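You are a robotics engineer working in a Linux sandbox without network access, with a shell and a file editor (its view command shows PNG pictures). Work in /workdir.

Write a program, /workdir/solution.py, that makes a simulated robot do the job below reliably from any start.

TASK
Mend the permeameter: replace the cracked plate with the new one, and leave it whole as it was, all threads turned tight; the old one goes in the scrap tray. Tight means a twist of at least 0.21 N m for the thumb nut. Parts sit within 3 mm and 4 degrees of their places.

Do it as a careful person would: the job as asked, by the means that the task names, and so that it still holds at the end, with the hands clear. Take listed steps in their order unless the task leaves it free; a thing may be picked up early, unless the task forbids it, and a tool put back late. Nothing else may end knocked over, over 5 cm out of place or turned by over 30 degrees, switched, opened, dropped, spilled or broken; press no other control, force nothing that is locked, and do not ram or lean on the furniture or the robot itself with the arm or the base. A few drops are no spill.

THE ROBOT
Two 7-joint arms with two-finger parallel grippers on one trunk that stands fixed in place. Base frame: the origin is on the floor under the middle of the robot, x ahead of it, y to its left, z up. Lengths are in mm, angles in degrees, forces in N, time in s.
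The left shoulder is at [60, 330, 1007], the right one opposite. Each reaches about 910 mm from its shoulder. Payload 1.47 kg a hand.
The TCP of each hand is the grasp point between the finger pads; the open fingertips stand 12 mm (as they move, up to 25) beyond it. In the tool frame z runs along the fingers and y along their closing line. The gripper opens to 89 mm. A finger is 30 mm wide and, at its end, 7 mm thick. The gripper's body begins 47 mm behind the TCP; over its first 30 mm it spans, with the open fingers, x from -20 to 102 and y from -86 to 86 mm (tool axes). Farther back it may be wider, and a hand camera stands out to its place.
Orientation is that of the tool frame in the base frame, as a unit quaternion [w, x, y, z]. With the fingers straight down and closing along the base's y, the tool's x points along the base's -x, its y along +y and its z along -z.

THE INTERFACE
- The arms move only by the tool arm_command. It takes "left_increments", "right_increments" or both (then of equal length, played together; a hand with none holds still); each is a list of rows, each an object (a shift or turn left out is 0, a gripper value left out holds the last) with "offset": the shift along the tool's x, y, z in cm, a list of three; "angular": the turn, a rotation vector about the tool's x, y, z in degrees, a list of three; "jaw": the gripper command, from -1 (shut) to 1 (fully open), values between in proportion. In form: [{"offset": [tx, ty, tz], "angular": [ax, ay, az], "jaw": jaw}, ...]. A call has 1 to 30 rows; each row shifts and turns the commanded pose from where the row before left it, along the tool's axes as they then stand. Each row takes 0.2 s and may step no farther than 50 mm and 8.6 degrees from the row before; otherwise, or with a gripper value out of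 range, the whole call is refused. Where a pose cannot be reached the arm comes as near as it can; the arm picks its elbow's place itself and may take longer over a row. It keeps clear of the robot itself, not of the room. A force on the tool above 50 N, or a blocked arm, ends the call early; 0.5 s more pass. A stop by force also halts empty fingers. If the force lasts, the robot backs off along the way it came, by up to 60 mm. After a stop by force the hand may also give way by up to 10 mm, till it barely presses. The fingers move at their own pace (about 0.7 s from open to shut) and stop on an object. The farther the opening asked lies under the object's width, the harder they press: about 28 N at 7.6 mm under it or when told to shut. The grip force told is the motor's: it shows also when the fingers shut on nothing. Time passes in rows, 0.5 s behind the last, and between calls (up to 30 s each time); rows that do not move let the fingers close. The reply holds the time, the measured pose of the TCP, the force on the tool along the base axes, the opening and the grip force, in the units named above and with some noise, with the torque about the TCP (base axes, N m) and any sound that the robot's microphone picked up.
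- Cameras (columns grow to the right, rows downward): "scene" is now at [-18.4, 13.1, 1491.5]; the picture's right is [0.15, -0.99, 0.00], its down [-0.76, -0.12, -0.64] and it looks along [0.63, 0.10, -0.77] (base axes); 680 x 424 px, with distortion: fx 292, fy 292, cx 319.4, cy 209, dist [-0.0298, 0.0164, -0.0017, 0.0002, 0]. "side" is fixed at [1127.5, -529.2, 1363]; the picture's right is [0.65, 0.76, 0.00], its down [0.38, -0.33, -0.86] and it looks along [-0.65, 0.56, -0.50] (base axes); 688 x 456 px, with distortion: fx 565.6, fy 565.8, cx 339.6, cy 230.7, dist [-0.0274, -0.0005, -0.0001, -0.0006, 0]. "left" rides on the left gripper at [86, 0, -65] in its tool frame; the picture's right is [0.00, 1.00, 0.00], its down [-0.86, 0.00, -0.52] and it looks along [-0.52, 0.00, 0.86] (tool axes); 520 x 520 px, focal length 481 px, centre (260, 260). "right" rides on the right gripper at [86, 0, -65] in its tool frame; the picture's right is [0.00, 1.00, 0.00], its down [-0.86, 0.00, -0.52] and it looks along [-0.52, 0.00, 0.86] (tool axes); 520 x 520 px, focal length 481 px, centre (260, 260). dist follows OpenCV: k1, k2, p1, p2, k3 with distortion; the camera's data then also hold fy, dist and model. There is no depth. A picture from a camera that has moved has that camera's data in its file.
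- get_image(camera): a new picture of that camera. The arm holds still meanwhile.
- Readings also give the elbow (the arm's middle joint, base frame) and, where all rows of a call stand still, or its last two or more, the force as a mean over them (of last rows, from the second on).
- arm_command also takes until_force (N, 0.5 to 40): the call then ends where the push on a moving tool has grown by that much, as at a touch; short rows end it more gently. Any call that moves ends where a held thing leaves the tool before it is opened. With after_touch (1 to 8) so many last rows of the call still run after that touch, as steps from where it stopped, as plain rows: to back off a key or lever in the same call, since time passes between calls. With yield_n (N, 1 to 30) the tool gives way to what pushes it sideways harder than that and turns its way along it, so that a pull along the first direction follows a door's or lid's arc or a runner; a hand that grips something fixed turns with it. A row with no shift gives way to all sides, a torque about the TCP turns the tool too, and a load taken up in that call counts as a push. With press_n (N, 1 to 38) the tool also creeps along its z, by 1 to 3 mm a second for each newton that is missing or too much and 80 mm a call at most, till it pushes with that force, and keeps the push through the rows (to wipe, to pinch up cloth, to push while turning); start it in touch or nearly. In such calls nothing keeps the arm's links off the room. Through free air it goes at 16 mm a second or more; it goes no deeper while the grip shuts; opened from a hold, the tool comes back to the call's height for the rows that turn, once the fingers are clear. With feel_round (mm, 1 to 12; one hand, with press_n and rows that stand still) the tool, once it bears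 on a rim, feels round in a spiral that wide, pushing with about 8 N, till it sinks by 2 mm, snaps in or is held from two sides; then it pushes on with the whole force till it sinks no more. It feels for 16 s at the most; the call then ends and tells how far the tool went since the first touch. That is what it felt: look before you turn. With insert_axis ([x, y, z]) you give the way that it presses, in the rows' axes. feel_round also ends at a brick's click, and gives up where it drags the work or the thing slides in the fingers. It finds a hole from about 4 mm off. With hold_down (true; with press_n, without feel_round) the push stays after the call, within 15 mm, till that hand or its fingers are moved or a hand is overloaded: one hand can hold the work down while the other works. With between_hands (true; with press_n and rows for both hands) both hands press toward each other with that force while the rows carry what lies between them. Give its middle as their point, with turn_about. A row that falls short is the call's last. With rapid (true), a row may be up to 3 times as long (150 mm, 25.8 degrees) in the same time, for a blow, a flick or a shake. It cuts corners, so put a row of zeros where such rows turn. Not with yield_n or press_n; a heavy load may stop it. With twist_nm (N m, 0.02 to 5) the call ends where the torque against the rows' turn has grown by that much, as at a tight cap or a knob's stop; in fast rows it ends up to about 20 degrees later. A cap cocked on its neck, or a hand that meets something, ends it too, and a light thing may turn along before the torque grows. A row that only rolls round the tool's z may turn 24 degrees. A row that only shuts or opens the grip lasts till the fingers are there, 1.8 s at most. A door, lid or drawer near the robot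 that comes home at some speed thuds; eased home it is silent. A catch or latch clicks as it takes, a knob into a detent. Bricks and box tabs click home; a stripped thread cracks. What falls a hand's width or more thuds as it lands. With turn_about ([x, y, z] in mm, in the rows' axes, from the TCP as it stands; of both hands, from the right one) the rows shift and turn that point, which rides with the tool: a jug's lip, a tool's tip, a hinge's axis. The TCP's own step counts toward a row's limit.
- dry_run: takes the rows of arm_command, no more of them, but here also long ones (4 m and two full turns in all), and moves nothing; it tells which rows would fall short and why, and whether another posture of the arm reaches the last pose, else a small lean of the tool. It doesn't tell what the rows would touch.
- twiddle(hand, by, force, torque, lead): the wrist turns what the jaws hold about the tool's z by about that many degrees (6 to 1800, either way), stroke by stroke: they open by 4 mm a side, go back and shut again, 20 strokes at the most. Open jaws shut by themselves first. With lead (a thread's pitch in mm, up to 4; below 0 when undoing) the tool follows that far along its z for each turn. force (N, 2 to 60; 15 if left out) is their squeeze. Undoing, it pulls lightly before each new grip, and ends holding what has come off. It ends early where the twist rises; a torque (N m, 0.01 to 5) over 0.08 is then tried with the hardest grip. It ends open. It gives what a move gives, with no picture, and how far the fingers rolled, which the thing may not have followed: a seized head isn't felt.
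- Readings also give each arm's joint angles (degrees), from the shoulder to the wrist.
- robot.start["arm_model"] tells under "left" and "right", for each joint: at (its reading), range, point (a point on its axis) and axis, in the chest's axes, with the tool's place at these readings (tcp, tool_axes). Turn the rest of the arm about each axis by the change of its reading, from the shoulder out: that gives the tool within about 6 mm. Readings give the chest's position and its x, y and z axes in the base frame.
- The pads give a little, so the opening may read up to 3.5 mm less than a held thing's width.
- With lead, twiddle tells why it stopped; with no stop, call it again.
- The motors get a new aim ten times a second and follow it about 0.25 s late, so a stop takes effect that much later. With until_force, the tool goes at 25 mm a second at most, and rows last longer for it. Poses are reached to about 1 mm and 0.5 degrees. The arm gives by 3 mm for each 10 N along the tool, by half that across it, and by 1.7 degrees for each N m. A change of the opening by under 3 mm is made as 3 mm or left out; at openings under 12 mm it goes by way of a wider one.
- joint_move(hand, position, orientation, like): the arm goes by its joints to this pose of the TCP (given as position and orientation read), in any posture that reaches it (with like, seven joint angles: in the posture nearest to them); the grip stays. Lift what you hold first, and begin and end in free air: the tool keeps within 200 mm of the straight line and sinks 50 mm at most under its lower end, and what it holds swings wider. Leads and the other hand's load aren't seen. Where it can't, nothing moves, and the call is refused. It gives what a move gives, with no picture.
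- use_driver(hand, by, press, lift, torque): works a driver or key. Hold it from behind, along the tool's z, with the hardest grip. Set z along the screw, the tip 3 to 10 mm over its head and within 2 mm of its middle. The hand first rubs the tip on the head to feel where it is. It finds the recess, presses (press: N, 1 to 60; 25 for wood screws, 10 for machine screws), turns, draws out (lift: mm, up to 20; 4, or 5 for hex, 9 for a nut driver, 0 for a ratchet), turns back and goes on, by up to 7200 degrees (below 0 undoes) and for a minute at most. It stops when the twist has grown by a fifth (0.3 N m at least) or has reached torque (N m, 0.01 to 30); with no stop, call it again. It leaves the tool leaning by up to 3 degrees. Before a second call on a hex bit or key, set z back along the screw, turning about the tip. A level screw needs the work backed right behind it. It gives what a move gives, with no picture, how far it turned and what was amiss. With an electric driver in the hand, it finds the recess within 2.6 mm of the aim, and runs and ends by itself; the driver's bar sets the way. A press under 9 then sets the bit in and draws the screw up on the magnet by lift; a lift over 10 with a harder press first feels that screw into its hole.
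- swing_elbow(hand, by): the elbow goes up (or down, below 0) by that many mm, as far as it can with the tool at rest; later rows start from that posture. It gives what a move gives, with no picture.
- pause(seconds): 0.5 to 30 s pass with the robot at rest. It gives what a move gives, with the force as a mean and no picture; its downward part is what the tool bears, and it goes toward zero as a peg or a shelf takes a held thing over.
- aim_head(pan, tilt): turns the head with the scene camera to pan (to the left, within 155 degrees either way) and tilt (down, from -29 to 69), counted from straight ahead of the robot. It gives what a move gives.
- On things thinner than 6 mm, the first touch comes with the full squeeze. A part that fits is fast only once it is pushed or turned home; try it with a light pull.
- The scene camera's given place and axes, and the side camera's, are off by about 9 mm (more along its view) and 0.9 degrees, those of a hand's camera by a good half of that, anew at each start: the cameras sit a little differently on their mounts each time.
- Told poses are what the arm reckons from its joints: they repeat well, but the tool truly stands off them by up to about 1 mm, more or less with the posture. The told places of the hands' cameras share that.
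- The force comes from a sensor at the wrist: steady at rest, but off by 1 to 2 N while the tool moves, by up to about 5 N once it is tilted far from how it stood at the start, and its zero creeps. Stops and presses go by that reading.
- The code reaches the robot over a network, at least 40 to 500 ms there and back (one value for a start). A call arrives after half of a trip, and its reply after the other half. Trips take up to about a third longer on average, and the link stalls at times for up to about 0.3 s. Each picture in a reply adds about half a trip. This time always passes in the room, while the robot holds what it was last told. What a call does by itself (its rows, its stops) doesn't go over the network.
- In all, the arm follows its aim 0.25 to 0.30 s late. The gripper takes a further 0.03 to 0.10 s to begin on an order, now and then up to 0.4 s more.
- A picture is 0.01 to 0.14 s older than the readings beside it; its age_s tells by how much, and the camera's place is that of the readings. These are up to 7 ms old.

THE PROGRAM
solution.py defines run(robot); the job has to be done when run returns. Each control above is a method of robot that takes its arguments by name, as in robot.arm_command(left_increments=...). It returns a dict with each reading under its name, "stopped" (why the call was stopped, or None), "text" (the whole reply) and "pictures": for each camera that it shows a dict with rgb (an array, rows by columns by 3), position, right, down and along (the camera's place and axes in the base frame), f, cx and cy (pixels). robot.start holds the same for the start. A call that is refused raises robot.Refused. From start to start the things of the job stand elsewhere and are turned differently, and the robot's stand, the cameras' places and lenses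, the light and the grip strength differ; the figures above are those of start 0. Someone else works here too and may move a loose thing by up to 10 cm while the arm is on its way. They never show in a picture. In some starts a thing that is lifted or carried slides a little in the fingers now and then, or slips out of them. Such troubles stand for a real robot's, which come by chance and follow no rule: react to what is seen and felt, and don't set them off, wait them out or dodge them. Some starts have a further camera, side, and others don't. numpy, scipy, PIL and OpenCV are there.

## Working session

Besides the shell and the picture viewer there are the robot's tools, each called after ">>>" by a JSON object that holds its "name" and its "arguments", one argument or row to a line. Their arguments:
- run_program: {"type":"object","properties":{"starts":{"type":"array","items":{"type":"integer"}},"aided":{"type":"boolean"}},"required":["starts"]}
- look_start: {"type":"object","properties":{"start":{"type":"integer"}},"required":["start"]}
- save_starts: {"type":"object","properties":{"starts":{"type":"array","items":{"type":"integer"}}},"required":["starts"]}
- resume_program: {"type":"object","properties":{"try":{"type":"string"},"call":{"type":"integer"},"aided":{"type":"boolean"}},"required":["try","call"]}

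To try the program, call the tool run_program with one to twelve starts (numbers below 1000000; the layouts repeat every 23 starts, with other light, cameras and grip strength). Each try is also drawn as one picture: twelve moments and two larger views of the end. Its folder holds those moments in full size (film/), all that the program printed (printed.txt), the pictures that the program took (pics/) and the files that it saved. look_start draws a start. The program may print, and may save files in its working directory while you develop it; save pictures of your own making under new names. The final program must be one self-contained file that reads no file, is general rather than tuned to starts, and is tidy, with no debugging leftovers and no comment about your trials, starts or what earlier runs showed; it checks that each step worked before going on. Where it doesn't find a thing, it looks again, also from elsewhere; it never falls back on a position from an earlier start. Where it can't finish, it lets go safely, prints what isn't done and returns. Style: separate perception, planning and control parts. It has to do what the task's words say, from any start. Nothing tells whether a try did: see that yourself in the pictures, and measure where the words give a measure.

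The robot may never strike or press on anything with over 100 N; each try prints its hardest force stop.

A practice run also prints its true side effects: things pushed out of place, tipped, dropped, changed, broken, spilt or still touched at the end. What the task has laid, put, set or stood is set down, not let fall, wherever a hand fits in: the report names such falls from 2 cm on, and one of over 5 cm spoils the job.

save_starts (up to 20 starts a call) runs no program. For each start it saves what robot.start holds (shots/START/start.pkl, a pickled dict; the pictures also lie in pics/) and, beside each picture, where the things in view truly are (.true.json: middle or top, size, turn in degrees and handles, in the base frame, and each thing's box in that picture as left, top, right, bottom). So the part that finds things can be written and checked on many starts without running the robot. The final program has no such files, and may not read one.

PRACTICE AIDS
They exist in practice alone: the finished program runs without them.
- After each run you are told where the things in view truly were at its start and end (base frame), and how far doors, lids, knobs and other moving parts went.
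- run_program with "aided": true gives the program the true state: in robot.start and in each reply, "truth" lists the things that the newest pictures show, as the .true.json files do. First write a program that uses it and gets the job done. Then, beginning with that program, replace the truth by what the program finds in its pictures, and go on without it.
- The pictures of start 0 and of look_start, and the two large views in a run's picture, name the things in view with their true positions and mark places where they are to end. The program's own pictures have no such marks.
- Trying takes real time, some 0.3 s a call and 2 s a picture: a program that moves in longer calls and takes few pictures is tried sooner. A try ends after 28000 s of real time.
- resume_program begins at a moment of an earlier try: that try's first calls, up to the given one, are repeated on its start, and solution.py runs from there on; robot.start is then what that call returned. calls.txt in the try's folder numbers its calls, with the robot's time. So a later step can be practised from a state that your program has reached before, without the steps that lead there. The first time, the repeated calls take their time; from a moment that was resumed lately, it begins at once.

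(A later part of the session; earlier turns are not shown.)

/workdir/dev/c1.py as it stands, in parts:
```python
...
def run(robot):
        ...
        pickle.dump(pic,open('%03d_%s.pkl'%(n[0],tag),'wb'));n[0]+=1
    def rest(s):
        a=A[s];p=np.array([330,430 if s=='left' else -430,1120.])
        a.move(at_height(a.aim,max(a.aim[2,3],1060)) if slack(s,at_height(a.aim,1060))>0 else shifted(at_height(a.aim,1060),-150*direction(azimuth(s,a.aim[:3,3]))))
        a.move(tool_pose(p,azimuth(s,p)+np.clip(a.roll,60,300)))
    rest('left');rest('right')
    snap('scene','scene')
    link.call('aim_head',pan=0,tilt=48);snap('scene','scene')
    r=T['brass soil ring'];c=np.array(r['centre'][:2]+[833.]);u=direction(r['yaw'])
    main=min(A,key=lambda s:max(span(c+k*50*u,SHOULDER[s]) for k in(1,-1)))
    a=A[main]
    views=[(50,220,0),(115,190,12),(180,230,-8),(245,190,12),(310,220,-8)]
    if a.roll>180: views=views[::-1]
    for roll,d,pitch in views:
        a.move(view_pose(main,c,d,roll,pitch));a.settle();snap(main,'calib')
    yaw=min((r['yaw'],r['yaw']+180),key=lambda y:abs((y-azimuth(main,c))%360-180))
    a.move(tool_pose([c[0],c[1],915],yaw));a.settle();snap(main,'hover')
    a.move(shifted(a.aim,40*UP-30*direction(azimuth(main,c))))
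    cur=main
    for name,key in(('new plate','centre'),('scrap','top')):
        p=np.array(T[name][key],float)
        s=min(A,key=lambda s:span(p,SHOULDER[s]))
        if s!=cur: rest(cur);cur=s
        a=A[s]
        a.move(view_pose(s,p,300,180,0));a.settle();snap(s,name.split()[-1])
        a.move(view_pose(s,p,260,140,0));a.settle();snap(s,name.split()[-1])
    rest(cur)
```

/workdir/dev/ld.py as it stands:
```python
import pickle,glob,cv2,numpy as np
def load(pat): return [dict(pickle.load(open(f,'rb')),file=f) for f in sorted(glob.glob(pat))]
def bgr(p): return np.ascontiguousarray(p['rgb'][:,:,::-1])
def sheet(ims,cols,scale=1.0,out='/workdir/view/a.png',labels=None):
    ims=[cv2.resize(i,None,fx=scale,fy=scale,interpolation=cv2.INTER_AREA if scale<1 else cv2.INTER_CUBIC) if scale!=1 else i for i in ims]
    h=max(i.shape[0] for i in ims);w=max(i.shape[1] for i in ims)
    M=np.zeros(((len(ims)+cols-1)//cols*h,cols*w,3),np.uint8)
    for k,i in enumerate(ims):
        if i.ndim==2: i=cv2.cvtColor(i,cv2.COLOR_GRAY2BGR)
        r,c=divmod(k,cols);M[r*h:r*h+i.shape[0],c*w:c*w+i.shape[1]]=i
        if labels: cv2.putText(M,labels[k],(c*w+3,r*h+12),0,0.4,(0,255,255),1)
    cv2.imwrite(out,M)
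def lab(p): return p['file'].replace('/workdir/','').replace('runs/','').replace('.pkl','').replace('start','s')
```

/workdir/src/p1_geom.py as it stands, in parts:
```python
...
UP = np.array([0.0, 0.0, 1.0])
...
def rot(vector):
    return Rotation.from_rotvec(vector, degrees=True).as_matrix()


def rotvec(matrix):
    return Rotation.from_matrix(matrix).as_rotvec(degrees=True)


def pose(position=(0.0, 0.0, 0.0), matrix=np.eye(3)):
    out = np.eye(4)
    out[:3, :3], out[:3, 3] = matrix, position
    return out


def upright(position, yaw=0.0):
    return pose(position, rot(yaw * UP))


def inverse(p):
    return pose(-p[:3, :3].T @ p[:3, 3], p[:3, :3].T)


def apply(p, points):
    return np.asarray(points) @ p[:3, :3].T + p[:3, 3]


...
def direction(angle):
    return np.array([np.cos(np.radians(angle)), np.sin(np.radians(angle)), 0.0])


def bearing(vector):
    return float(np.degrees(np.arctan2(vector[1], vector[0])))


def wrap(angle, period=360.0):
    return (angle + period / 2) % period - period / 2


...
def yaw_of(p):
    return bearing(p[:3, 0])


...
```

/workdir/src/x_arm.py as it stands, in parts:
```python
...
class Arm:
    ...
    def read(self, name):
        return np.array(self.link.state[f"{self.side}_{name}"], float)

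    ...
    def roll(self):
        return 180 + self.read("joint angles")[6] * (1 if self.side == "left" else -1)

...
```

View /workdir/view/a.png

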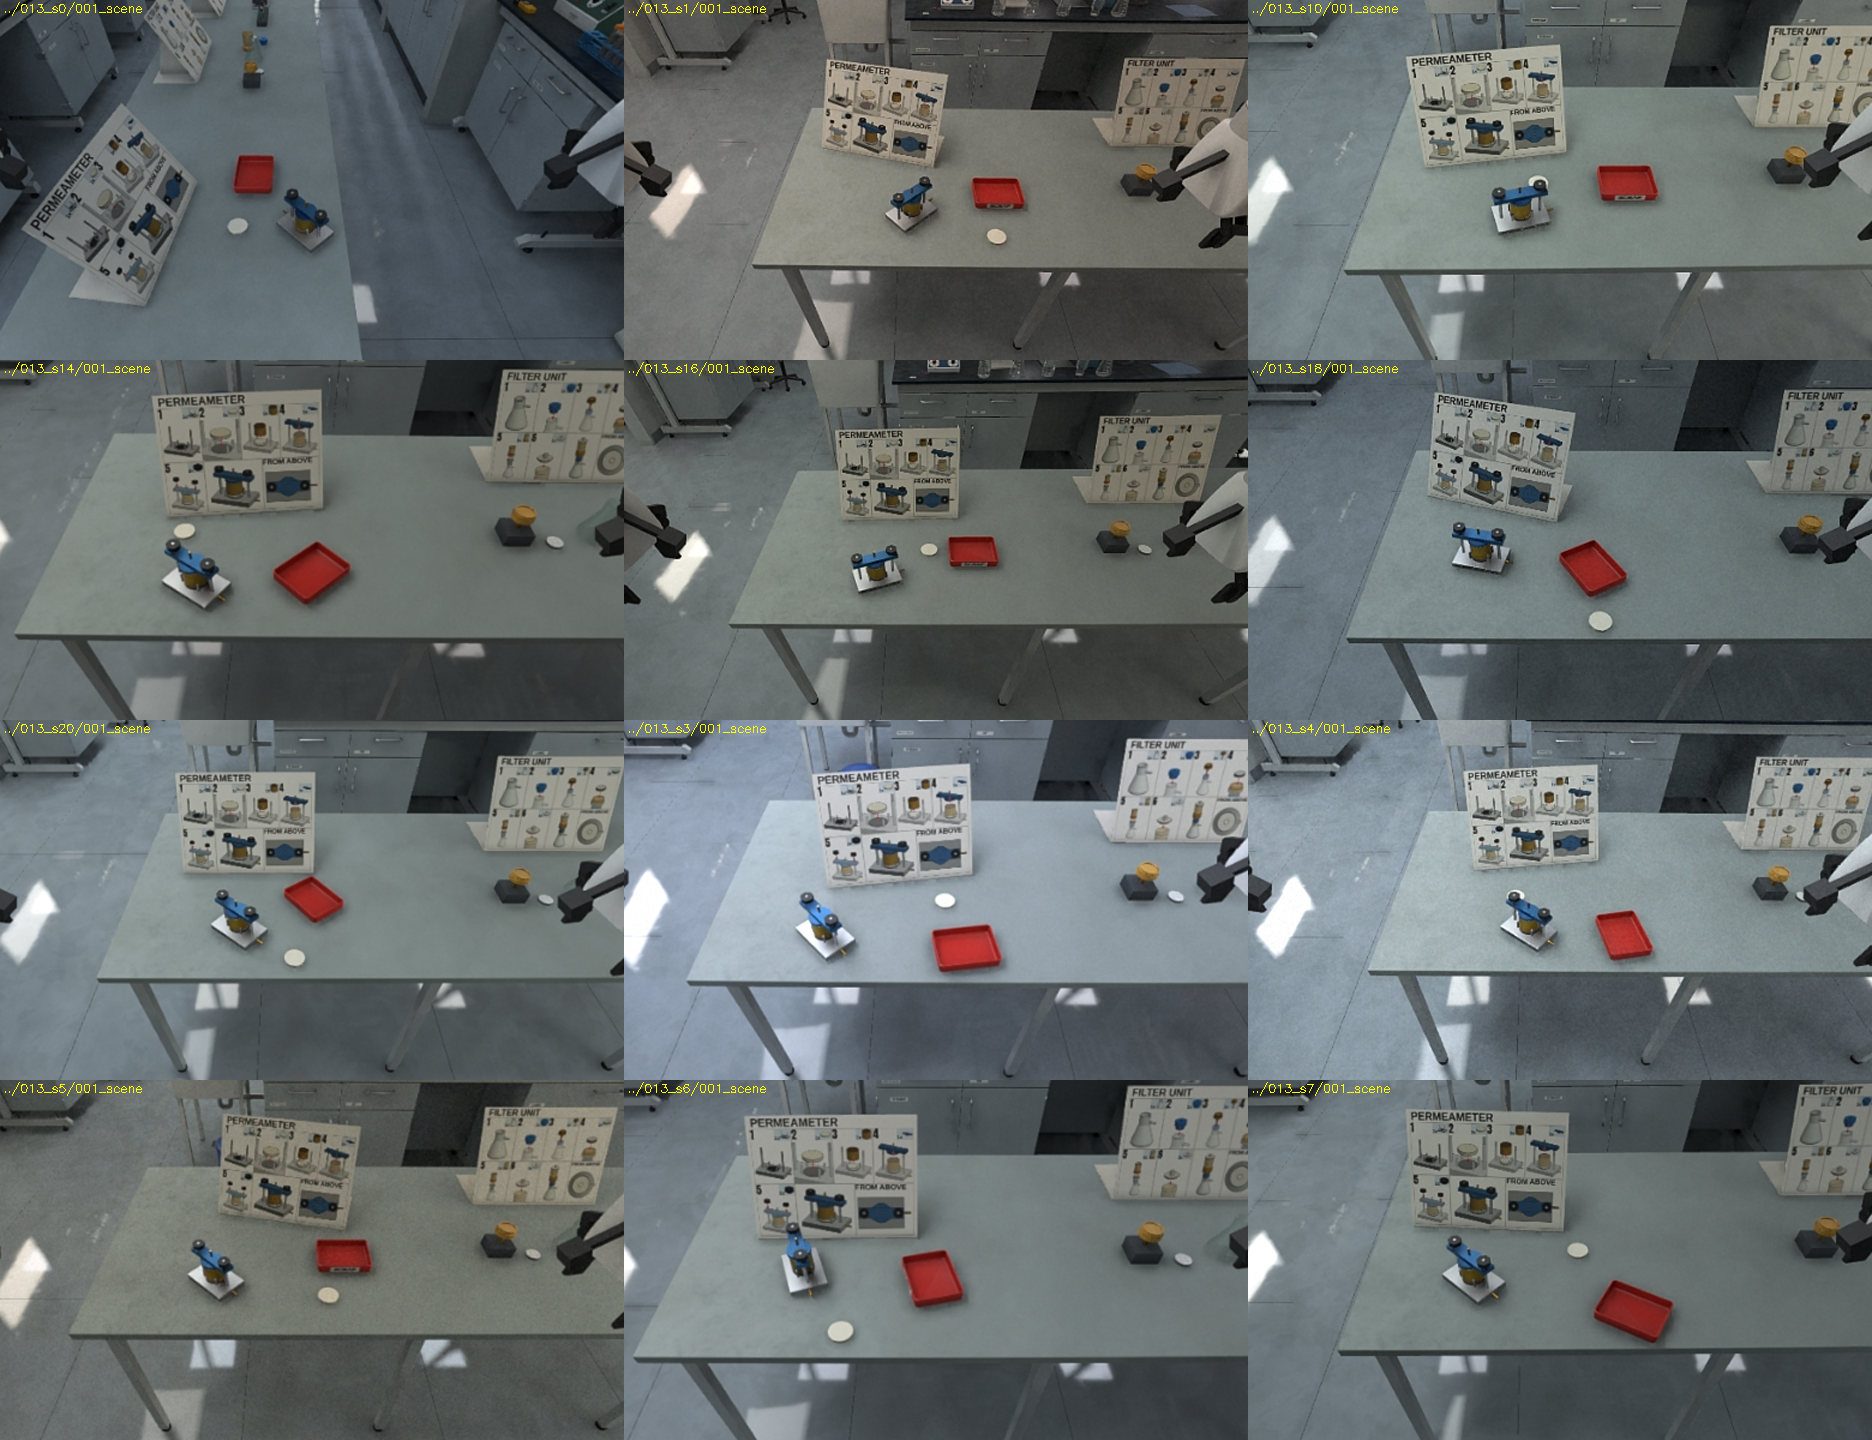

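View /workdir/view/b.png

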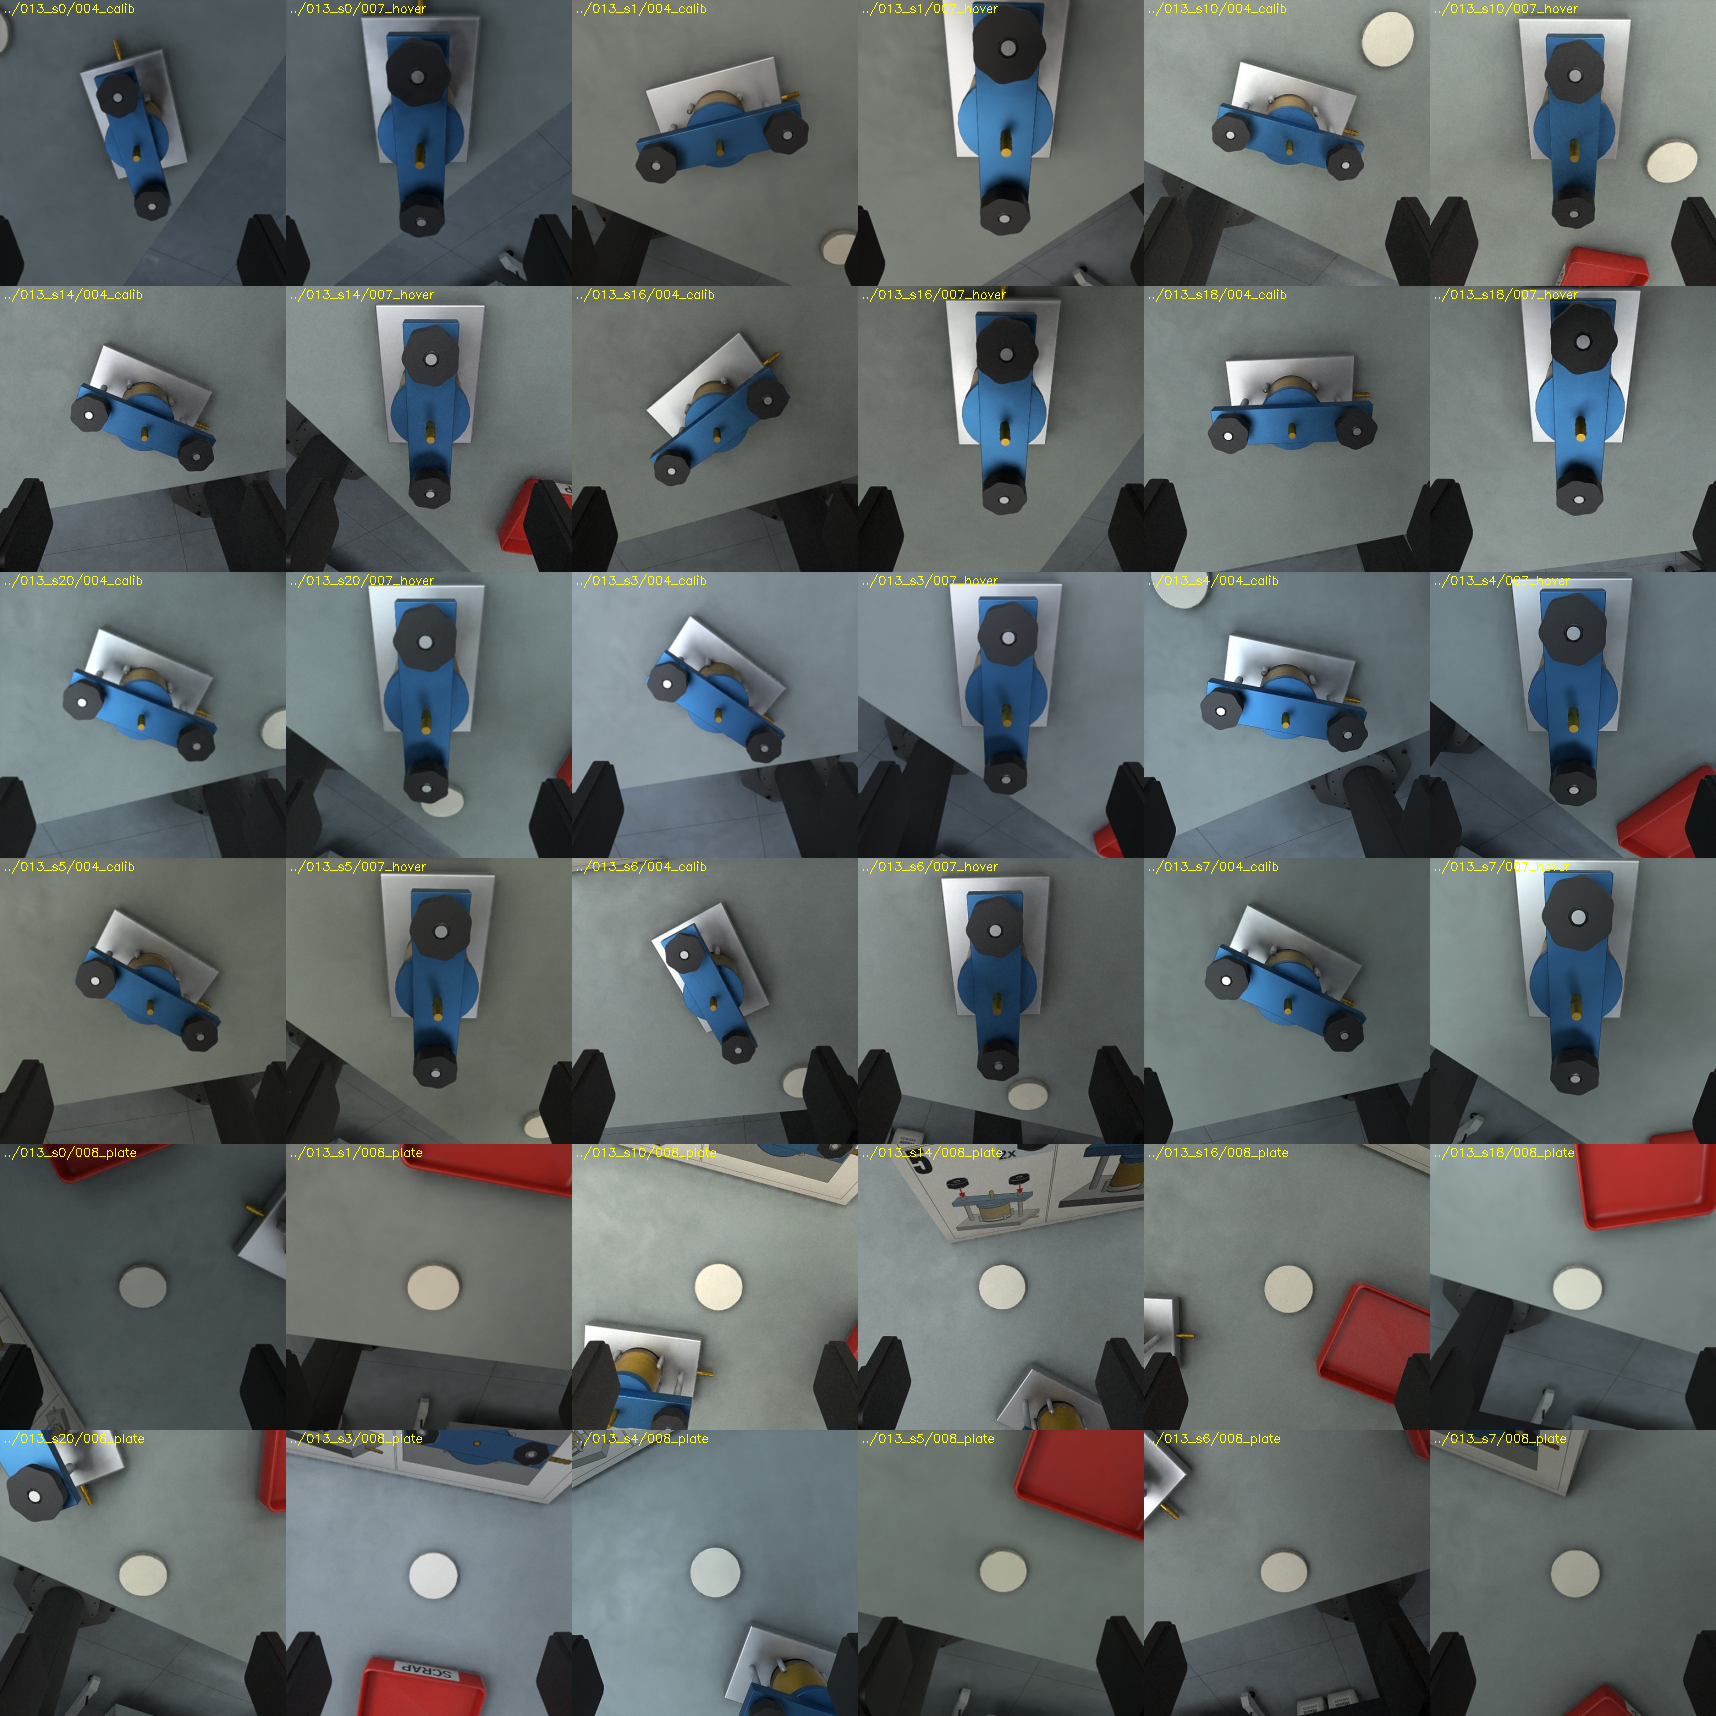

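```bash
cd /workdir/dev; cat > /tmp/col.py <<'E'
import sys;sys.path[:0]=['/workdir/dev','/workdir/src']
from ld import *
from p1_geom import *
np.set_printoptions(suppress=True,linewidth=200,precision=2)
def proj(p,X):
    d=np.array(X,float)-p['position'];z=d@p['along']
    return np.array([p['cx']+p['f']*(d@p['right'])/z,p['cy']+p['f']*(d@p['down'])/z])
def col(p,uv,r=4):
    u,v=np.round(uv).astype(int);return np.median(p['rgb'][v-r:v+r+1,u-r:u+r+1].reshape(-1,3),0)
def rel(c,ref):
    l=np.log((c+4)/(ref+4));return np.array([l.mean(),l[0]-l[1],l[0]-l[2]])
p=load('../runs/013_start0/004*.pkl')[0];print({k:(v.tolist() if isinstance(v,np.ndarray) and v.size<5 else v) for k,v in p.items() if k not in('rgb','truth','tool')})
for p in load('../runs/013_*/008_plate.pkl'):
    t={t['name']:t for t in p['truth']};c=np.array(t['new plate']['centre'],float)
    ref=np.median(p['rgb'].reshape(-1,3),0);loc=np.median([col(p,proj(p,c+42*direction(a))) for a in range(0,360,45)],0)
    out=[lab(p)[7:12],ref,'plate',rel(col(p,proj(p,c+4*UP)),ref),rel(col(p,proj(p,c+4*UP)),loc)]
    q=load(p['file'].replace('008_plate','007_hover'))[0];t={t['name']:t for t in q['truth']};h=t['brass soil ring'];c=np.array(h['centre'][:2]+[833.]);u=direction(h['yaw']);v=direction(h['yaw']+90)
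    ref=np.median(q['rgb'][:,list(range(120))+list(range(400,520))].reshape(-1,3),0)
    out+=['|',ref,'blue',rel(col(q,proj(q,c+8*v)),ref),'nut',rel(col(q,proj(q,c+50*u+9*v+16*UP)),ref),'fing',rel(col(q,(10,480)),ref)]
    q=load(p['file'].replace('008_plate','010_scrap'))[0];ref=np.median(q['rgb'].reshape(-1,3),0);out+=['red',rel(col(q,(260,260)),ref)]
    print(*out)
for n,pts in (('a9',[(265,205),(265,135),(210,180)]),('b4',[(265,220),(265,140),(265,470),(265,330)]),('b5',[(270,260),(270,160)]),('b7',[(265,180),(215,190)]),('c1',[(265,200),(265,400),(170,400),(265,320)])):
    p=load(f'../runs/009_start2/{n}.pkl')[0];ref=np.median(p['rgb'][:300,list(range(100))+list(range(420,520))].reshape(-1,3),0)
    print(n,ref,[rel(col(p,uv),ref) for uv in pts])
E
python /tmp/col.py
```

```text
{'position': [671.9, -6.5, 1044.5], 'right': [0.4666, -0.8845, 0.0013], 'down': [-0.8144, -0.4289, 0.391], 'along': [-0.3453, -0.1834, -0.9204], 'f': 480.8, 'cx': 260.0, 'cy': 260.0, 'age_s': 0.097, 'tag': 'calib', 'cam': 'right', 'w': 88.8, 'file': '../runs/013_start0/004_calib.pkl'}
s0/00 [68. 75. 76.] plate [0.45 0.06 0.12] [0.43 0.07 0.14] | [80. 90. 94.] blue [-0.38 -0.55 -0.93] nut [-1.02  0.05  0.  ] fing [-1.28  0.03  0.04] red [-0.19  0.81  0.81]
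s1/00 [109. 106.  99.] plate [0.51 0.02 0.07] [0.44 0.08 0.13] | [111. 114. 107.] blue [ 0.1  -0.55 -0.92] nut [-0.91  0.05  0.01] fing [-1.68  0.03  0.06] red [-0.47  1.13  1.19]
s10/0 [139. 147. 138.] plate [0.48 0.07 0.12] [0.42 0.06 0.13] | [139. 147. 139.] blue [-0.69 -0.54 -0.93] nut [-1.14  0.05  0.02] fing [-1.36  0.08  0.11] red [-0.42  1.    1.05]
s14/0 [121. 127. 124.] plate [0.45 0.05 0.1 ] [0.44 0.08 0.14] | [112. 119. 118.] blue [-0.43 -0.52 -0.91] nut [-0.93  0.06  0.03] fing [-1.35  0.06  0.02] red [-0.5   1.15  1.22]
s16/0 [112. 117. 112.] plate [0.44 0.06 0.12] [0.42 0.07 0.14] | [ 98. 103.  98.] blue [ 0.21 -0.56 -0.92] nut [-1.06  0.05  0.  ] fing [-1.7  -0.    0.05] red [-0.47  1.13  1.17]
s18/0 [115.  89.  93.] plate [ 0.74 -0.27 -0.15] [0.46 0.07 0.14] | [119. 128. 125.] blue [ 0.01 -0.53 -0.89] nut [0.26 0.07 0.04] fing [-1.66 -0.01 -0.04] red [-0.53  1.17  1.23]
s20/0 [106. 113. 110.] plate [0.54 0.07 0.13] [0.41 0.09 0.15] | [109. 124. 124.] blue [-0.4  -0.53 -0.9 ] nut [-0.95  0.06  0.02] fing [-1.17  0.04  0.04] red [-0.45  1.06  1.12]
s3/00 [125. 133. 141.] plate [0.47 0.05 0.12] [0.41 0.08 0.15] | [106. 116. 122.] blue [-0.63 -0.52 -0.87] nut [-1.07  0.06  0.04] fing [-1.51  0.05  0.02] red [-0.41  1.1   1.18]
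s4/00 [109. 125. 131.] plate [0.43 0.08 0.15] [0.41 0.08 0.14] | [ 99. 109. 114.] blue [-0.34 -0.56 -0.92] nut [-0.86  0.03  0.01] fing [-1.32  0.09  0.07] red [-0.54  1.23  1.34]
s5/00 [100. 106.  99.] plate [0.47 0.05 0.11] [0.44 0.08 0.14] | [101. 106.  97.] blue [-0.61 -0.5  -0.9 ] nut [-0.83  0.   -0.06] fing [-1.55  0.05  0.05] red [-0.51  1.13  1.18]
s6/00 [84. 90. 90.] plate [0.62 0.09 0.17] [0.42 0.09 0.15] | [85. 91. 89.] blue [-0.62 -0.61 -1.01] nut [-1.08  0.07  0.01] fing [-1.31  0.07  0.04] red [-0.37  1.01  1.05]
s7/00 [90. 98. 95.] plate [0.45 0.08 0.14] [0.42 0.08 0.14] | [106. 117. 115.] blue [-0.5  -0.53 -0.93] nut [-0.93  0.05 -0.01] fing [-1.17  0.1   0.08] red [-0.43  1.07  1.18]
a9 [130. 145. 145.] [array([-0.62,  0.33,  0.58]), array([-0.1 ,  0.22,  0.64]), array([-0.64,  0.35,  0.63])]
b4 [130. 144. 147.] [array([-0.62,  0.3 ,  0.6 ]), array([-0.66,  0.18,  0.46]), array([-0.16, -0.01,  0.02]), array([-0.42,  0.09,  0.26])]
b5 [132. 146. 146.] [array([-0.71,  0.31,  0.59]), array([-0.63,  0.3 ,  0.56])]
b7 [115. 129. 130.] [array([-0.14,  0.03,  0.01]), array([-0.06,  0.05,  0.05])]
c1 [121. 135. 135.] [array([-0.97,  0.07,  0.03]), array([-0.49,  0.35,  0.76]), array([-0.37,  0.24,  0.51]), array([-0.41,  0.24,  0.52])]
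```

```bash
cd /workdir/src && cat > p2_model.py <<'E'
# ======================================================================
# MODELS of the robot and of the parts (a part's origin is the middle of its underside)
# ======================================================================

SHOULDER = {"left": np.array([60.0, 330.0, 1007.0]), "right": np.array([60.0, -330.0, 1007.0])}
ARM_LENGTH, WRIST_BACK, WRIST_ASIDE = 648.9, 247.0, 76.0
CAMERA = pose([86.0, 0.0, -65.0], np.array([[0.0, -0.8554, -0.518], [1.0, 0.0, 0.0], [0.0, -0.518, 0.8554]]))
WIDE_OPEN = 89.0


def fingertip(opening):
    """How far the fingertips stand beyond the TCP; the fingers swing on links."""
    return np.sqrt(55.0 ** 2 - (35.465 - (WIDE_OPEN - opening) / 2) ** 2) - 29.34


def circle(radius, x=0.0, y=0.0, count=32):
    angle = np.arange(count) * 2 * np.pi / count
    return np.column_stack([x + radius * np.cos(angle), y + radius * np.sin(angle)])


def rectangle(length, width, x=0.0, y=0.0):
    return np.array([[1, 1], [-1, 1], [-1, -1], [1, -1]]) * [length / 2, width / 2] + [x, y]


@dataclass
class Prism:
    """An upright solid. `edges` names those that show well: t(op), s(ides), b(ottom)."""
    outline: np.ndarray
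    low: float
    high: float
    edges: str = "ts"

    def moved(self, x, y, z):
        return Prism(self.outline + [x, y], self.low + z, self.high + z, self.edges)


@dataclass
class Shape:
    """`face` is the flat outline of one colour, at `level`, by which the part is first picked out."""
    prisms: list
    colour: str
    face: np.ndarray
    level: float
    period: float = 0.0         # its look repeats after this turn; 0 if it is round


def mark(outline, level):
    """A line on a face, such as the rim of a hole."""
    return Prism(outline, level, level, "t")


POST_X, POST_TOP = 50.0, 109.0
PITCH, THREAD_TRAVEL = 1.25, 7.5
LOBED = circle(15.35 + 0.65 * np.cos(np.arange(56) * np.pi / 4), count=56)

BASE = Shape([Prism(rectangle(130, 90), 0, 20, "t"), Prism(circle(27), 20, 22, "t")]
             + [p for x in (-POST_X, POST_X)
                for p in (Prism(circle(4, x, count=16), 20, POST_TOP - 1, "s"), mark(circle(3, x, count=16), POST_TOP))]
             + [Prism(circle(2.5, x, y, 8), 20, 45, "") for x in (-22, 22) for y in (-22, 22)],
             "black", circle(27), 22, 180)
NEW_PLATE = Shape([Prism(circle(27), 0, 9)], "white", circle(27), 9)
OLD_PLATE = Shape([Prism(circle(27), 0, 9)], "brown", circle(27), 9)
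RING = Shape([Prism(circle(27), 0, 40), mark(circle(25), 40)], "brown", circle(27), 40)
HEAD = Shape([Prism(circle(29), 0, 10), Prism(rectangle(132, 32), 10, 22, "tsb"), Prism(circle(3, count=12), 22, 42, "t"),
              mark(circle(4.5, -POST_X, count=16), 22), mark(circle(4.5, POST_X, count=16), 22)],
             "blue", rectangle(132, 32), 22, 180)
NUT = Shape([Prism(LOBED, 0, 16), mark(circle(4.2, count=16), 16)], "black", circle(15.5), 16, 360 / 7)
TRAY = Shape([Prism(rectangle(150, 115), 0, 28, "t")], "red", rectangle(150, 115), 28, 180)

E
cat > p3_see.py <<'E'
# ======================================================================
# PERCEPTION
# ======================================================================

def finger_boxes(opening):
    return [Prism(rectangle(34, 46, 0, sign * (opening / 2 + 22.5)), -50, fingertip(opening) + 1.5, "") for sign in (1, -1)]


def hidden(eye, points, prisms):
    """Which of the points the prisms hide from the eye; all in the prisms' frame."""
    rays = points - eye
    ends = 1 - 0.8 / np.linalg.norm(rays, axis=1)
    out = np.zeros(len(points), bool)
    for prism in prisms:
        if prism.high <= prism.low:
            continue
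        hull = prism.outline[cv2.convexHull(np.float32(prism.outline), returnPoints=False)[:, 0]]
        sides = np.roll(hull, -1, 0) - hull
        normals = np.column_stack([sides[:, 1], -sides[:, 0], np.zeros(len(hull))]) / np.linalg.norm(sides, axis=1)[:, None]
        room = np.r_[np.sum(normals[:, :2] * hull, 1), prism.high, -prism.low] - 0.3
        normals = np.vstack([normals, UP, -UP])
        rate = rays @ normals.T
        cut = (room - normals @ eye) / np.where(np.abs(rate) < 1e-9, 1e-9, rate)
        enter = np.where(rate < 0, cut, 0).max(1)
        leave = np.where(rate >= 0, cut, np.inf).min(1)
        out |= enter < np.minimum(leave, ends)
    return out


class Picture:
    """A picture with its camera. `screens` are (pose, prisms) known to stand in the view."""

    def __init__(self, data, mount=np.eye(4), opening=None):
        axes = Rotation.from_matrix(np.column_stack([data["right"], data["down"], data["along"]])).as_matrix()
        self.told = pose(data["position"], axes)
        self.camera = self.told @ mount
        self.tool = self.told @ inverse(CAMERA)
        self.screens = [] if opening is None else [(self.tool, finger_boxes(opening))]
        self.focal = np.array([data["f"], data.get("fy", data["f"])])
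        self.centre = np.array([data["cx"], data["cy"]])
        self.distortion = np.array(data.get("dist", np.zeros(5)), float)
        self.rgb = cv2.GaussianBlur(np.float32(data["rgb"]), (0, 0), 0.7)
        self.tones = self._tones(cv2.GaussianBlur(self.rgb, (0, 0), 0.8))
        self.grain = float(np.median(np.linalg.norm(self.rgb[:, 2:] - self.rgb[:, :-2], axis=2))) / 2

    @staticmethod
    def _tones(rgb):
        """Log brightness, red over green and red over blue, counted from the grey of the bench."""
        log = np.log(rgb + 4)
        tones = np.dstack([log.mean(2), log[..., 0] - log[..., 1], log[..., 0] - log[..., 2]])
        sample = tones[::3, ::3].reshape(-1, 3)
        grey = sample[np.abs(sample[:, 1:]).max(1) < 0.3]
        if len(grey) < 100:
            grey = sample
        grey = grey[grey[:, 0] > np.percentile(grey[:, 0], 70) - 0.5]
        return tones - np.median(grey, 0)

    def project(self, points):
        local = apply(inverse(self.camera), points)
        x, y = np.moveaxis(local[..., :2] / np.maximum(local[..., 2:], 1.0), -1, 0)
        k1, k2, p1, p2, k3 = self.distortion
        r2 = np.minimum(x * x + y * y, 4.0)
        gain = 1 + r2 * (k1 + r2 * (k2 + r2 * k3))
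        bent = np.stack([x * gain + 2 * p1 * x * y + p2 * (r2 + 2 * x * x), y * gain + p1 * (r2 + 2 * y * y) + 2 * p2 * x * y], -1)
        return bent * self.focal + self.centre

    def shows(self, points, margin=3):
        pixels = self.project(points)
        out = np.all((pixels >= margin) & (pixels <= np.array(self.rgb.shape[1::-1]) - 1 - margin), axis=1)
        for place, prisms in self.screens:
            back = inverse(place)
            out[out] = ~hidden(apply(back, self.camera[:3, 3]), apply(back, points[out]), prisms)
        return out

    @staticmethod
    def sample(layer, pixels):
        return cv2.remap(layer, np.float32(pixels), None, cv2.INTER_LINEAR, borderMode=cv2.BORDER_REPLICATE)

    def colour(self, name):
        """How much each pixel looks like the named colour, from 0 to 1."""
        light, red, warm = np.moveaxis(self.tones, -1, 0)

        def above(value, limit, width):
            return np.clip((value - limit) / width + 0.5, 0, 1)

        return np.float32({
            "blue": lambda: above(-warm, 0.5, 0.3),
            "red": lambda: above(red, 0.62, 0.2),
            "brown": lambda: above(warm, 0.33, 0.15) * above(-red, -0.55, 0.1),
            "black": lambda: above(-light, 0.55, 0.3) * above(-np.abs(warm), -0.3, 0.15),
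            "white": lambda: above(light, 0.1, 0.25) * above(warm, 0.07, 0.08) * above(-warm, -0.32, 0.1),
        }[name]())


def along_outline(outline, spacing):
    """Points along a closed outline with their unit tangents."""
    sides = np.roll(outline, -1, 0) - outline
    lengths = np.linalg.norm(sides, axis=1)
    counts = np.maximum(1, np.round(lengths / spacing)).astype(int)
    index = np.repeat(np.arange(len(outline)), counts)
    share = np.concatenate([(np.arange(n) + 0.5) / n for n in counts])
    return outline[index] + share[:, None] * sides[index], (sides / lengths[:, None])[index]


def visible_edges(picture, shape, place):
    """Points and tangents, in the part's frame, of the edges that the picture should show."""
    eye = apply(inverse(place), picture.camera[:3, 3])
    pixel = np.linalg.norm(eye - shape.level * UP) / picture.focal[0]
    points, tangents, tags = [np.zeros((0, 3))], [np.zeros((0, 3))], []
    for n, prism in enumerate(shape.prisms):
        flat, along = along_outline(prism.outline, 6 * pixel)
        facing = np.sum((eye[:2] - flat) * along[:, ::-1] * [1, -1], 1)
        wall = facing * (prism.high - prism.low) / (pixel * np.linalg.norm(eye - prism.high * UP))
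        for name, level, keep in (("t", prism.high, (wall <= 0.5) | (wall > 4)), ("b", prism.low, wall > 0.5)):
            if name in prism.edges:
                points.append(np.column_stack([flat[keep], np.full(keep.sum(), level)]))
                tangents.append(np.column_stack([along[keep], np.zeros(keep.sum())]))
                tags += [f'{n}{name}'] * keep.sum()
        if "s" in prism.edges:
            middle = prism.outline.mean(0) - eye[:2]
            angle = wrap(np.degrees(np.arctan2(*(prism.outline - eye[:2]).T[::-1])) - bearing(middle))
            slant = np.linalg.norm(middle) / np.linalg.norm(eye - prism.high * UP)
            count = int((prism.high - prism.low) * slant / (6 * pixel)) if np.ptp(angle) < 150 else 0
            for corner in prism.outline[[angle.argmin(), angle.argmax()]]:
                levels = prism.low + (np.arange(count) + 0.5) / max(count, 1) * (prism.high - prism.low)
                points.append(np.column_stack([np.tile(corner, (count, 1)), levels]))
                tangents.append(np.tile(UP, (count, 1)))
                tags += [f'{n}s'] * count
    points, tangents = np.vstack(points), np.vstack(tangents)
    keep = picture.shows(apply(place, points)) & ~hidden(eye, points, shape.prisms)
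    picture.tags = np.array(tags)[keep]
    return points[keep], tangents[keep]


def edge_offsets(picture, pixels, normals, window):
    """Along each normal: the way to the likeliest edge within about `window` pixels, and its weight."""
    steps = np.arange(-np.ceil(2 * window) - 2, np.ceil(2 * window) + 3)
    line = pixels[:, None] + steps[:, None] * normals[:, None]
    across = (normals[:, ::-1] * [1, -1])[:, None]
    profile = np.mean([picture.sample(picture.rgb, line + k * across) for k in (-1.2, 0, 1.2)], 0)
    slope = np.linalg.norm(profile[:, 2:] - profile[:, :-2], axis=2) / 2
    before, peak, after, steps = slope[:, :-2], slope[:, 1:-1], slope[:, 2:], steps[2:-2]
    floor = 1.0 + 1.5 * picture.grain
    merit = (peak >= before) * (peak > after) * np.sqrt(np.maximum(peak - floor, 0)) * np.exp(-0.5 * (steps / window) ** 2)
    best = np.arange(len(pixels)), merit.argmax(1)
    bend = np.minimum(before[best] - 2 * peak[best] + after[best], -1e-6)
    offset = steps[best[1]] + np.clip(0.5 * (before[best] - after[best]) / bend, -0.5, 0.5)
    return offset, (merit[best] > 0) * np.clip((peak[best] - floor) / (2 * floor), 0, 1)


def twist(vector):
    return pose(vector[:3], rot(vector[3:]))


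@dataclass
class Fit:
    place: np.ndarray
    mount: np.ndarray
    support: float      # the share of the model's edges that were found where they should be
    edges: int


def fit_edges(pictures, shape, guess, spread, mount_spread=np.zeros(6), windows=(6, 4, 3, 2, 1.5, 1.2)):
    """Shift the part (and, if allowed, the camera on its mount) till its edges lie on those of the pictures.

    The spreads say how far each of x, y, z and the three turns may be off, in the part's or camera's axes.
    """
    prior = 1 / np.maximum(np.r_[spread, mount_spread], 1e-4) ** 2
    state, support, total = np.zeros(12), 0.0, 0
    for window in windows:
        normal, pull = np.diag(prior), -prior * state
        place, found, total = guess @ twist(state[:6]), 0.0, 0
        for picture in pictures:
            if np.any(mount_spread):
                picture.camera = picture.told @ twist(state[6:])
            points, tangents = visible_edges(picture, shape, place)
            if not len(points):
                continue
            world = apply(place, points)
            pixels = picture.project(world)
            normals = (picture.project(apply(place, points + 0.1 * tangents)) - pixels)[:, ::-1] * [1, -1]
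            normals /= np.maximum(np.linalg.norm(normals, axis=1, keepdims=True), 1e-9)
            offset, weight = edge_offsets(picture, pixels, normals, window)
            found, total = found + np.sum((weight > 0) * (np.abs(offset) < 1.5)), total + len(points)
            picture.dbg = (pixels, normals, offset, weight, points, world)
            local = apply(inverse(picture.camera), world)
            by_camera = np.column_stack([normals, -np.sum(normals * local[:, :2], 1) / local[:, 2]]) * picture.focal[0] / local[:, 2:]
            by_part = by_camera @ picture.camera[:3, :3].T @ place[:3, :3]
            slopes = np.hstack([by_part, np.radians(np.cross(points, by_part)), -by_camera, -np.radians(np.cross(local, by_camera))])
            weight = weight / (1 + (offset / (0.7 * window)) ** 2) / 4
            normal, pull = normal + slopes.T @ (weight[:, None] * slopes), pull + slopes.T @ (weight * offset)
        state += np.linalg.solve(normal, pull)
        support = found / max(total, 1)
    return Fit(guess @ twist(state[:6]), twist(state[6:]), support, total)

E
cat > ../dev/lib.py <<'E'
import sys,os;sys.path[:0]=['/workdir/dev']
from ld import *
for f in sorted(glob.glob('/workdir/src/p[1-9]_*.py')): exec(compile(open(f).read(),f,'exec'))
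np.set_printoptions(suppress=True,linewidth=200,precision=2)
def T(p,name): return [t for t in p['truth'] if t['name']==name]
def draw(pic,scale=2):
    im=cv2.resize(np.ascontiguousarray(np.uint8(np.clip(pic.rgb*1.3,0,255))[:,:,::-1]),None,fx=scale,fy=scale,interpolation=cv2.INTER_CUBIC)
    if hasattr(pic,'dbg'):
        for p,n,o,w in zip(*pic.dbg[:4]):
            c=(0,255,0) if w>0 and abs(o)<1.5 else (0,0,255)
            q=(p+0.5)*scale-0.5
            cv2.circle(im,tuple(int(v*16) for v in q),int(16*0.6*scale),c,-1,cv2.LINE_AA,4)
    return im
def groups(pics):
    G={}
    for p in pics:
        px,n,o,w,pts,world=p.dbg
        mm=np.linalg.norm(world-p.camera[:3,3],axis=1)/p.focal[0]
        for t,oo,ww in zip(p.tags,o*mm,w*(abs(o)<2.5)): G.setdefault(t,[]).append((oo,ww))
    return G
E
cd ../dev; cat > /tmp/t1.py <<'E'
exec(open('/workdir/dev/lib.py').read())
import time
def cellshape():
    pr=list(BASE.prisms)+[p.moved(0,0,22) for p in OLD_PLATE.prisms]+[p.moved(0,0,31) for p in RING.prisms]+[p.moved(0,0,71) for p in HEAD.prisms]+[Prism(circle(15.4,x),93,108.9,'') for x in(-50,50)]
    return Shape(pr,'blue',HEAD.face,93,180)
C=cellshape();G={};ims=[]
for s in (0,1,3,4,5,6,7,10,14,16,18,20):
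    D=load(f'../runs/013_start{s}/*calib.pkl');h=T(D[0],'brass soil ring')[0]
    pics=[Picture(d,opening=d['w']) for d in D]
    g=upright(h['centre'][:2]+[740],h['yaw'])
    t=time.time()
    f=fit_edges(pics,C,g,[5,5,3,0,0,3],[5,5,5,.6,.6,.6],windows=(14,12,10,8,8,6,6,4,4,3,2,2,1.5,1.5,1.2))
    print(s,'d',(inverse(g)@f.place)[:3,3],'%.2f'%wrap(yaw_of(f.place)-h['yaw']),'mount',f.mount[:3,3],rotvec(f.mount[:3,:3]),'sup %.2f'%f.support,f.edges,'%.1fs'%(time.time()-t))
    out=[]
    for p in pics:
        e=fit_edges([p],C,f.place,[3,3,0,0,0,3],windows=(2,1.5,1.2));out.append((e.place-f.place)[:2,3])
    print('    per view',*out)
    for k,v in groups(pics).items(): G.setdefault(k,[]).extend(v)
    if s in(0,4): ims+=[draw(p)[100:900,100:940] for p in pics[1:3]]
for k,v in sorted(G.items()):
    v=np.array(v);print(k,len(v),'w %.2f'%v[:,1].mean(),'off %.2f'%(np.sum(v[:,0]*v[:,1])/max(v[:,1].sum(),1e-9)))
sheet(ims,2)
E
python /tmp/t1.py
```

```text
0 d [-0.19 -0.74 -0.51] -0.24 mount [ 6.44 -4.22  3.81] [-0.28 -0.07  0.3 ] sup 0.84 1815 0.6s
    per view [-0.04  0.08] [ 0.   -0.02] [-0.24 -0.23] [-0. -0.] [0.17 0.08]
1 d [ 0.28  0.46 -1.21] -0.40 mount [-2.28  2.46 19.43] [ 0.49 -0.25  0.01] sup 0.83 1788 0.6s
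    per view [ 0.03 -0.1 ] [0.04 0.14] [ 0.05 -0.18] [-0.07  0.12] [ 0.06 -0.18]
3 d [-0.64  0.59 -0.62] 0.49 mount [-4.09  2.46 -4.63] [-0.33  0.29 -0.38] sup 0.81 1722 0.6s
    per view [0.1  0.01] [-0.06  0.02] [ 0.14 -0.01] [0.02 0.25] [-0.08 -0.17]
4 d [-0.68 -0.34 -0.49] 0.12 mount [-0.21 -0.29 10.7 ] [-0.14  0.27  0.42] sup 0.79 1786 0.6s
    per view [-0.06 -0.05] [0.07 0.  ] [-0.03 -0.1 ] [0.07 0.05] [-0.07  0.01]
5 d [1.57 1.06 0.95] -0.46 mount [-5.53 -0.72 -3.82] [-0.02  0.2  -0.54] sup 0.83 1731 0.6s
    per view [0.19 0.  ] [-0.08 -0.04] [-0.1  -0.18] [-0.03  0.02] [-0.    0.05]
6 d [ 1.62  1.32 -0.51] 0.66 mount [  2.67   2.77 -10.89] [0.1 0.4 0.3] sup 0.84 1736 0.6s
    per view [0.1  0.01] [ 0.05 -0.01] [-0.18 -0.09] [ 0.01 -0.01] [-0.07  0.05]
7 d [ 0.5   0.53 -0.77] -0.23 mount [-1.51  0.07 14.48] [ 0.11  0.21 -0.24] sup 0.81 1877 0.6s
    per view [0.12 0.03] [-0.02 -0.07] [-0.02  0.02] [-0.04 -0.01] [0.13 0.15]
10 d [ 0.94  0.09 -2.14] 0.22 mount [-0.42 -1.53 -5.86] [-0.35 -0.05 -0.26] sup 0.81 1693 0.6s
    per view [ 0.03 -0.21] [-0.09  0.07] [ 0.16 -0.06] [ 0. -0.] [0.01 0.13]
14 d [-0.01  0.56 -0.68] 0.34 mount [ -1.65   0.12 -12.41] [-0.08  0.06 -0.82] sup 0.81 1721 0.6s
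    per view [0.05 0.03] [-0.08  0.21] [ 0.14 -0.08] [-0.05 -0.05] [ 0.14 -0.1 ]
16 d [-0.63  0.14 -1.6 ] -0.29 mount [-2.62 -0.15  0.58] [-0.02  0.42  0.6 ] sup 0.83 1782 0.6s
    per view [ 0.06 -0.12] [-0.03  0.04] [-0.01 -0.08] [0.04 0.02] [-0.03  0.09]
18 d [ 0.28 -1.19 -0.94] -0.64 mount [-2.77  3.93  8.49] [ 0.06 -0.47 -0.  ] sup 0.83 1718 0.6s
    per view [0.05 0.05] [-0.01 -0.15] [ 0.09 -0.03] [-0.03  0.  ] [-0.03  0.2 ]
20 d [-0.54  1.47 -0.14] 0.19 mount [ 1.16 -1.51  0.74] [-0.02 -0.   -0.4 ] sup 0.79 1804 0.6s
    per view [-0.05 -0.04] [0.1  0.03] [-0.05 -0.12] [0.02 0.05] [-0.05 -0.04]
0t 6055 w 0.72 off 0.17
10s 84 w 0.95 off -0.05
10t 634 w 0.86 off -0.24
11s 306 w 0.98 off -0.08
13s 112 w 0.99 off -0.03
13t 1939 w 0.99 off 0.13
14b 3024 w 0.92 off 0.04
14s 246 w 1.00 off 0.01
14t 5130 w 0.95 off 0.03
15t 690 w 0.99 off 0.40
1t 400 w 0.96 off -0.27
2s 340 w 0.92 off -0.09
3t 960 w 1.00 off -0.12
4s 306 w 0.94 off -0.02
5t 960 w 1.00 off -0.11
```

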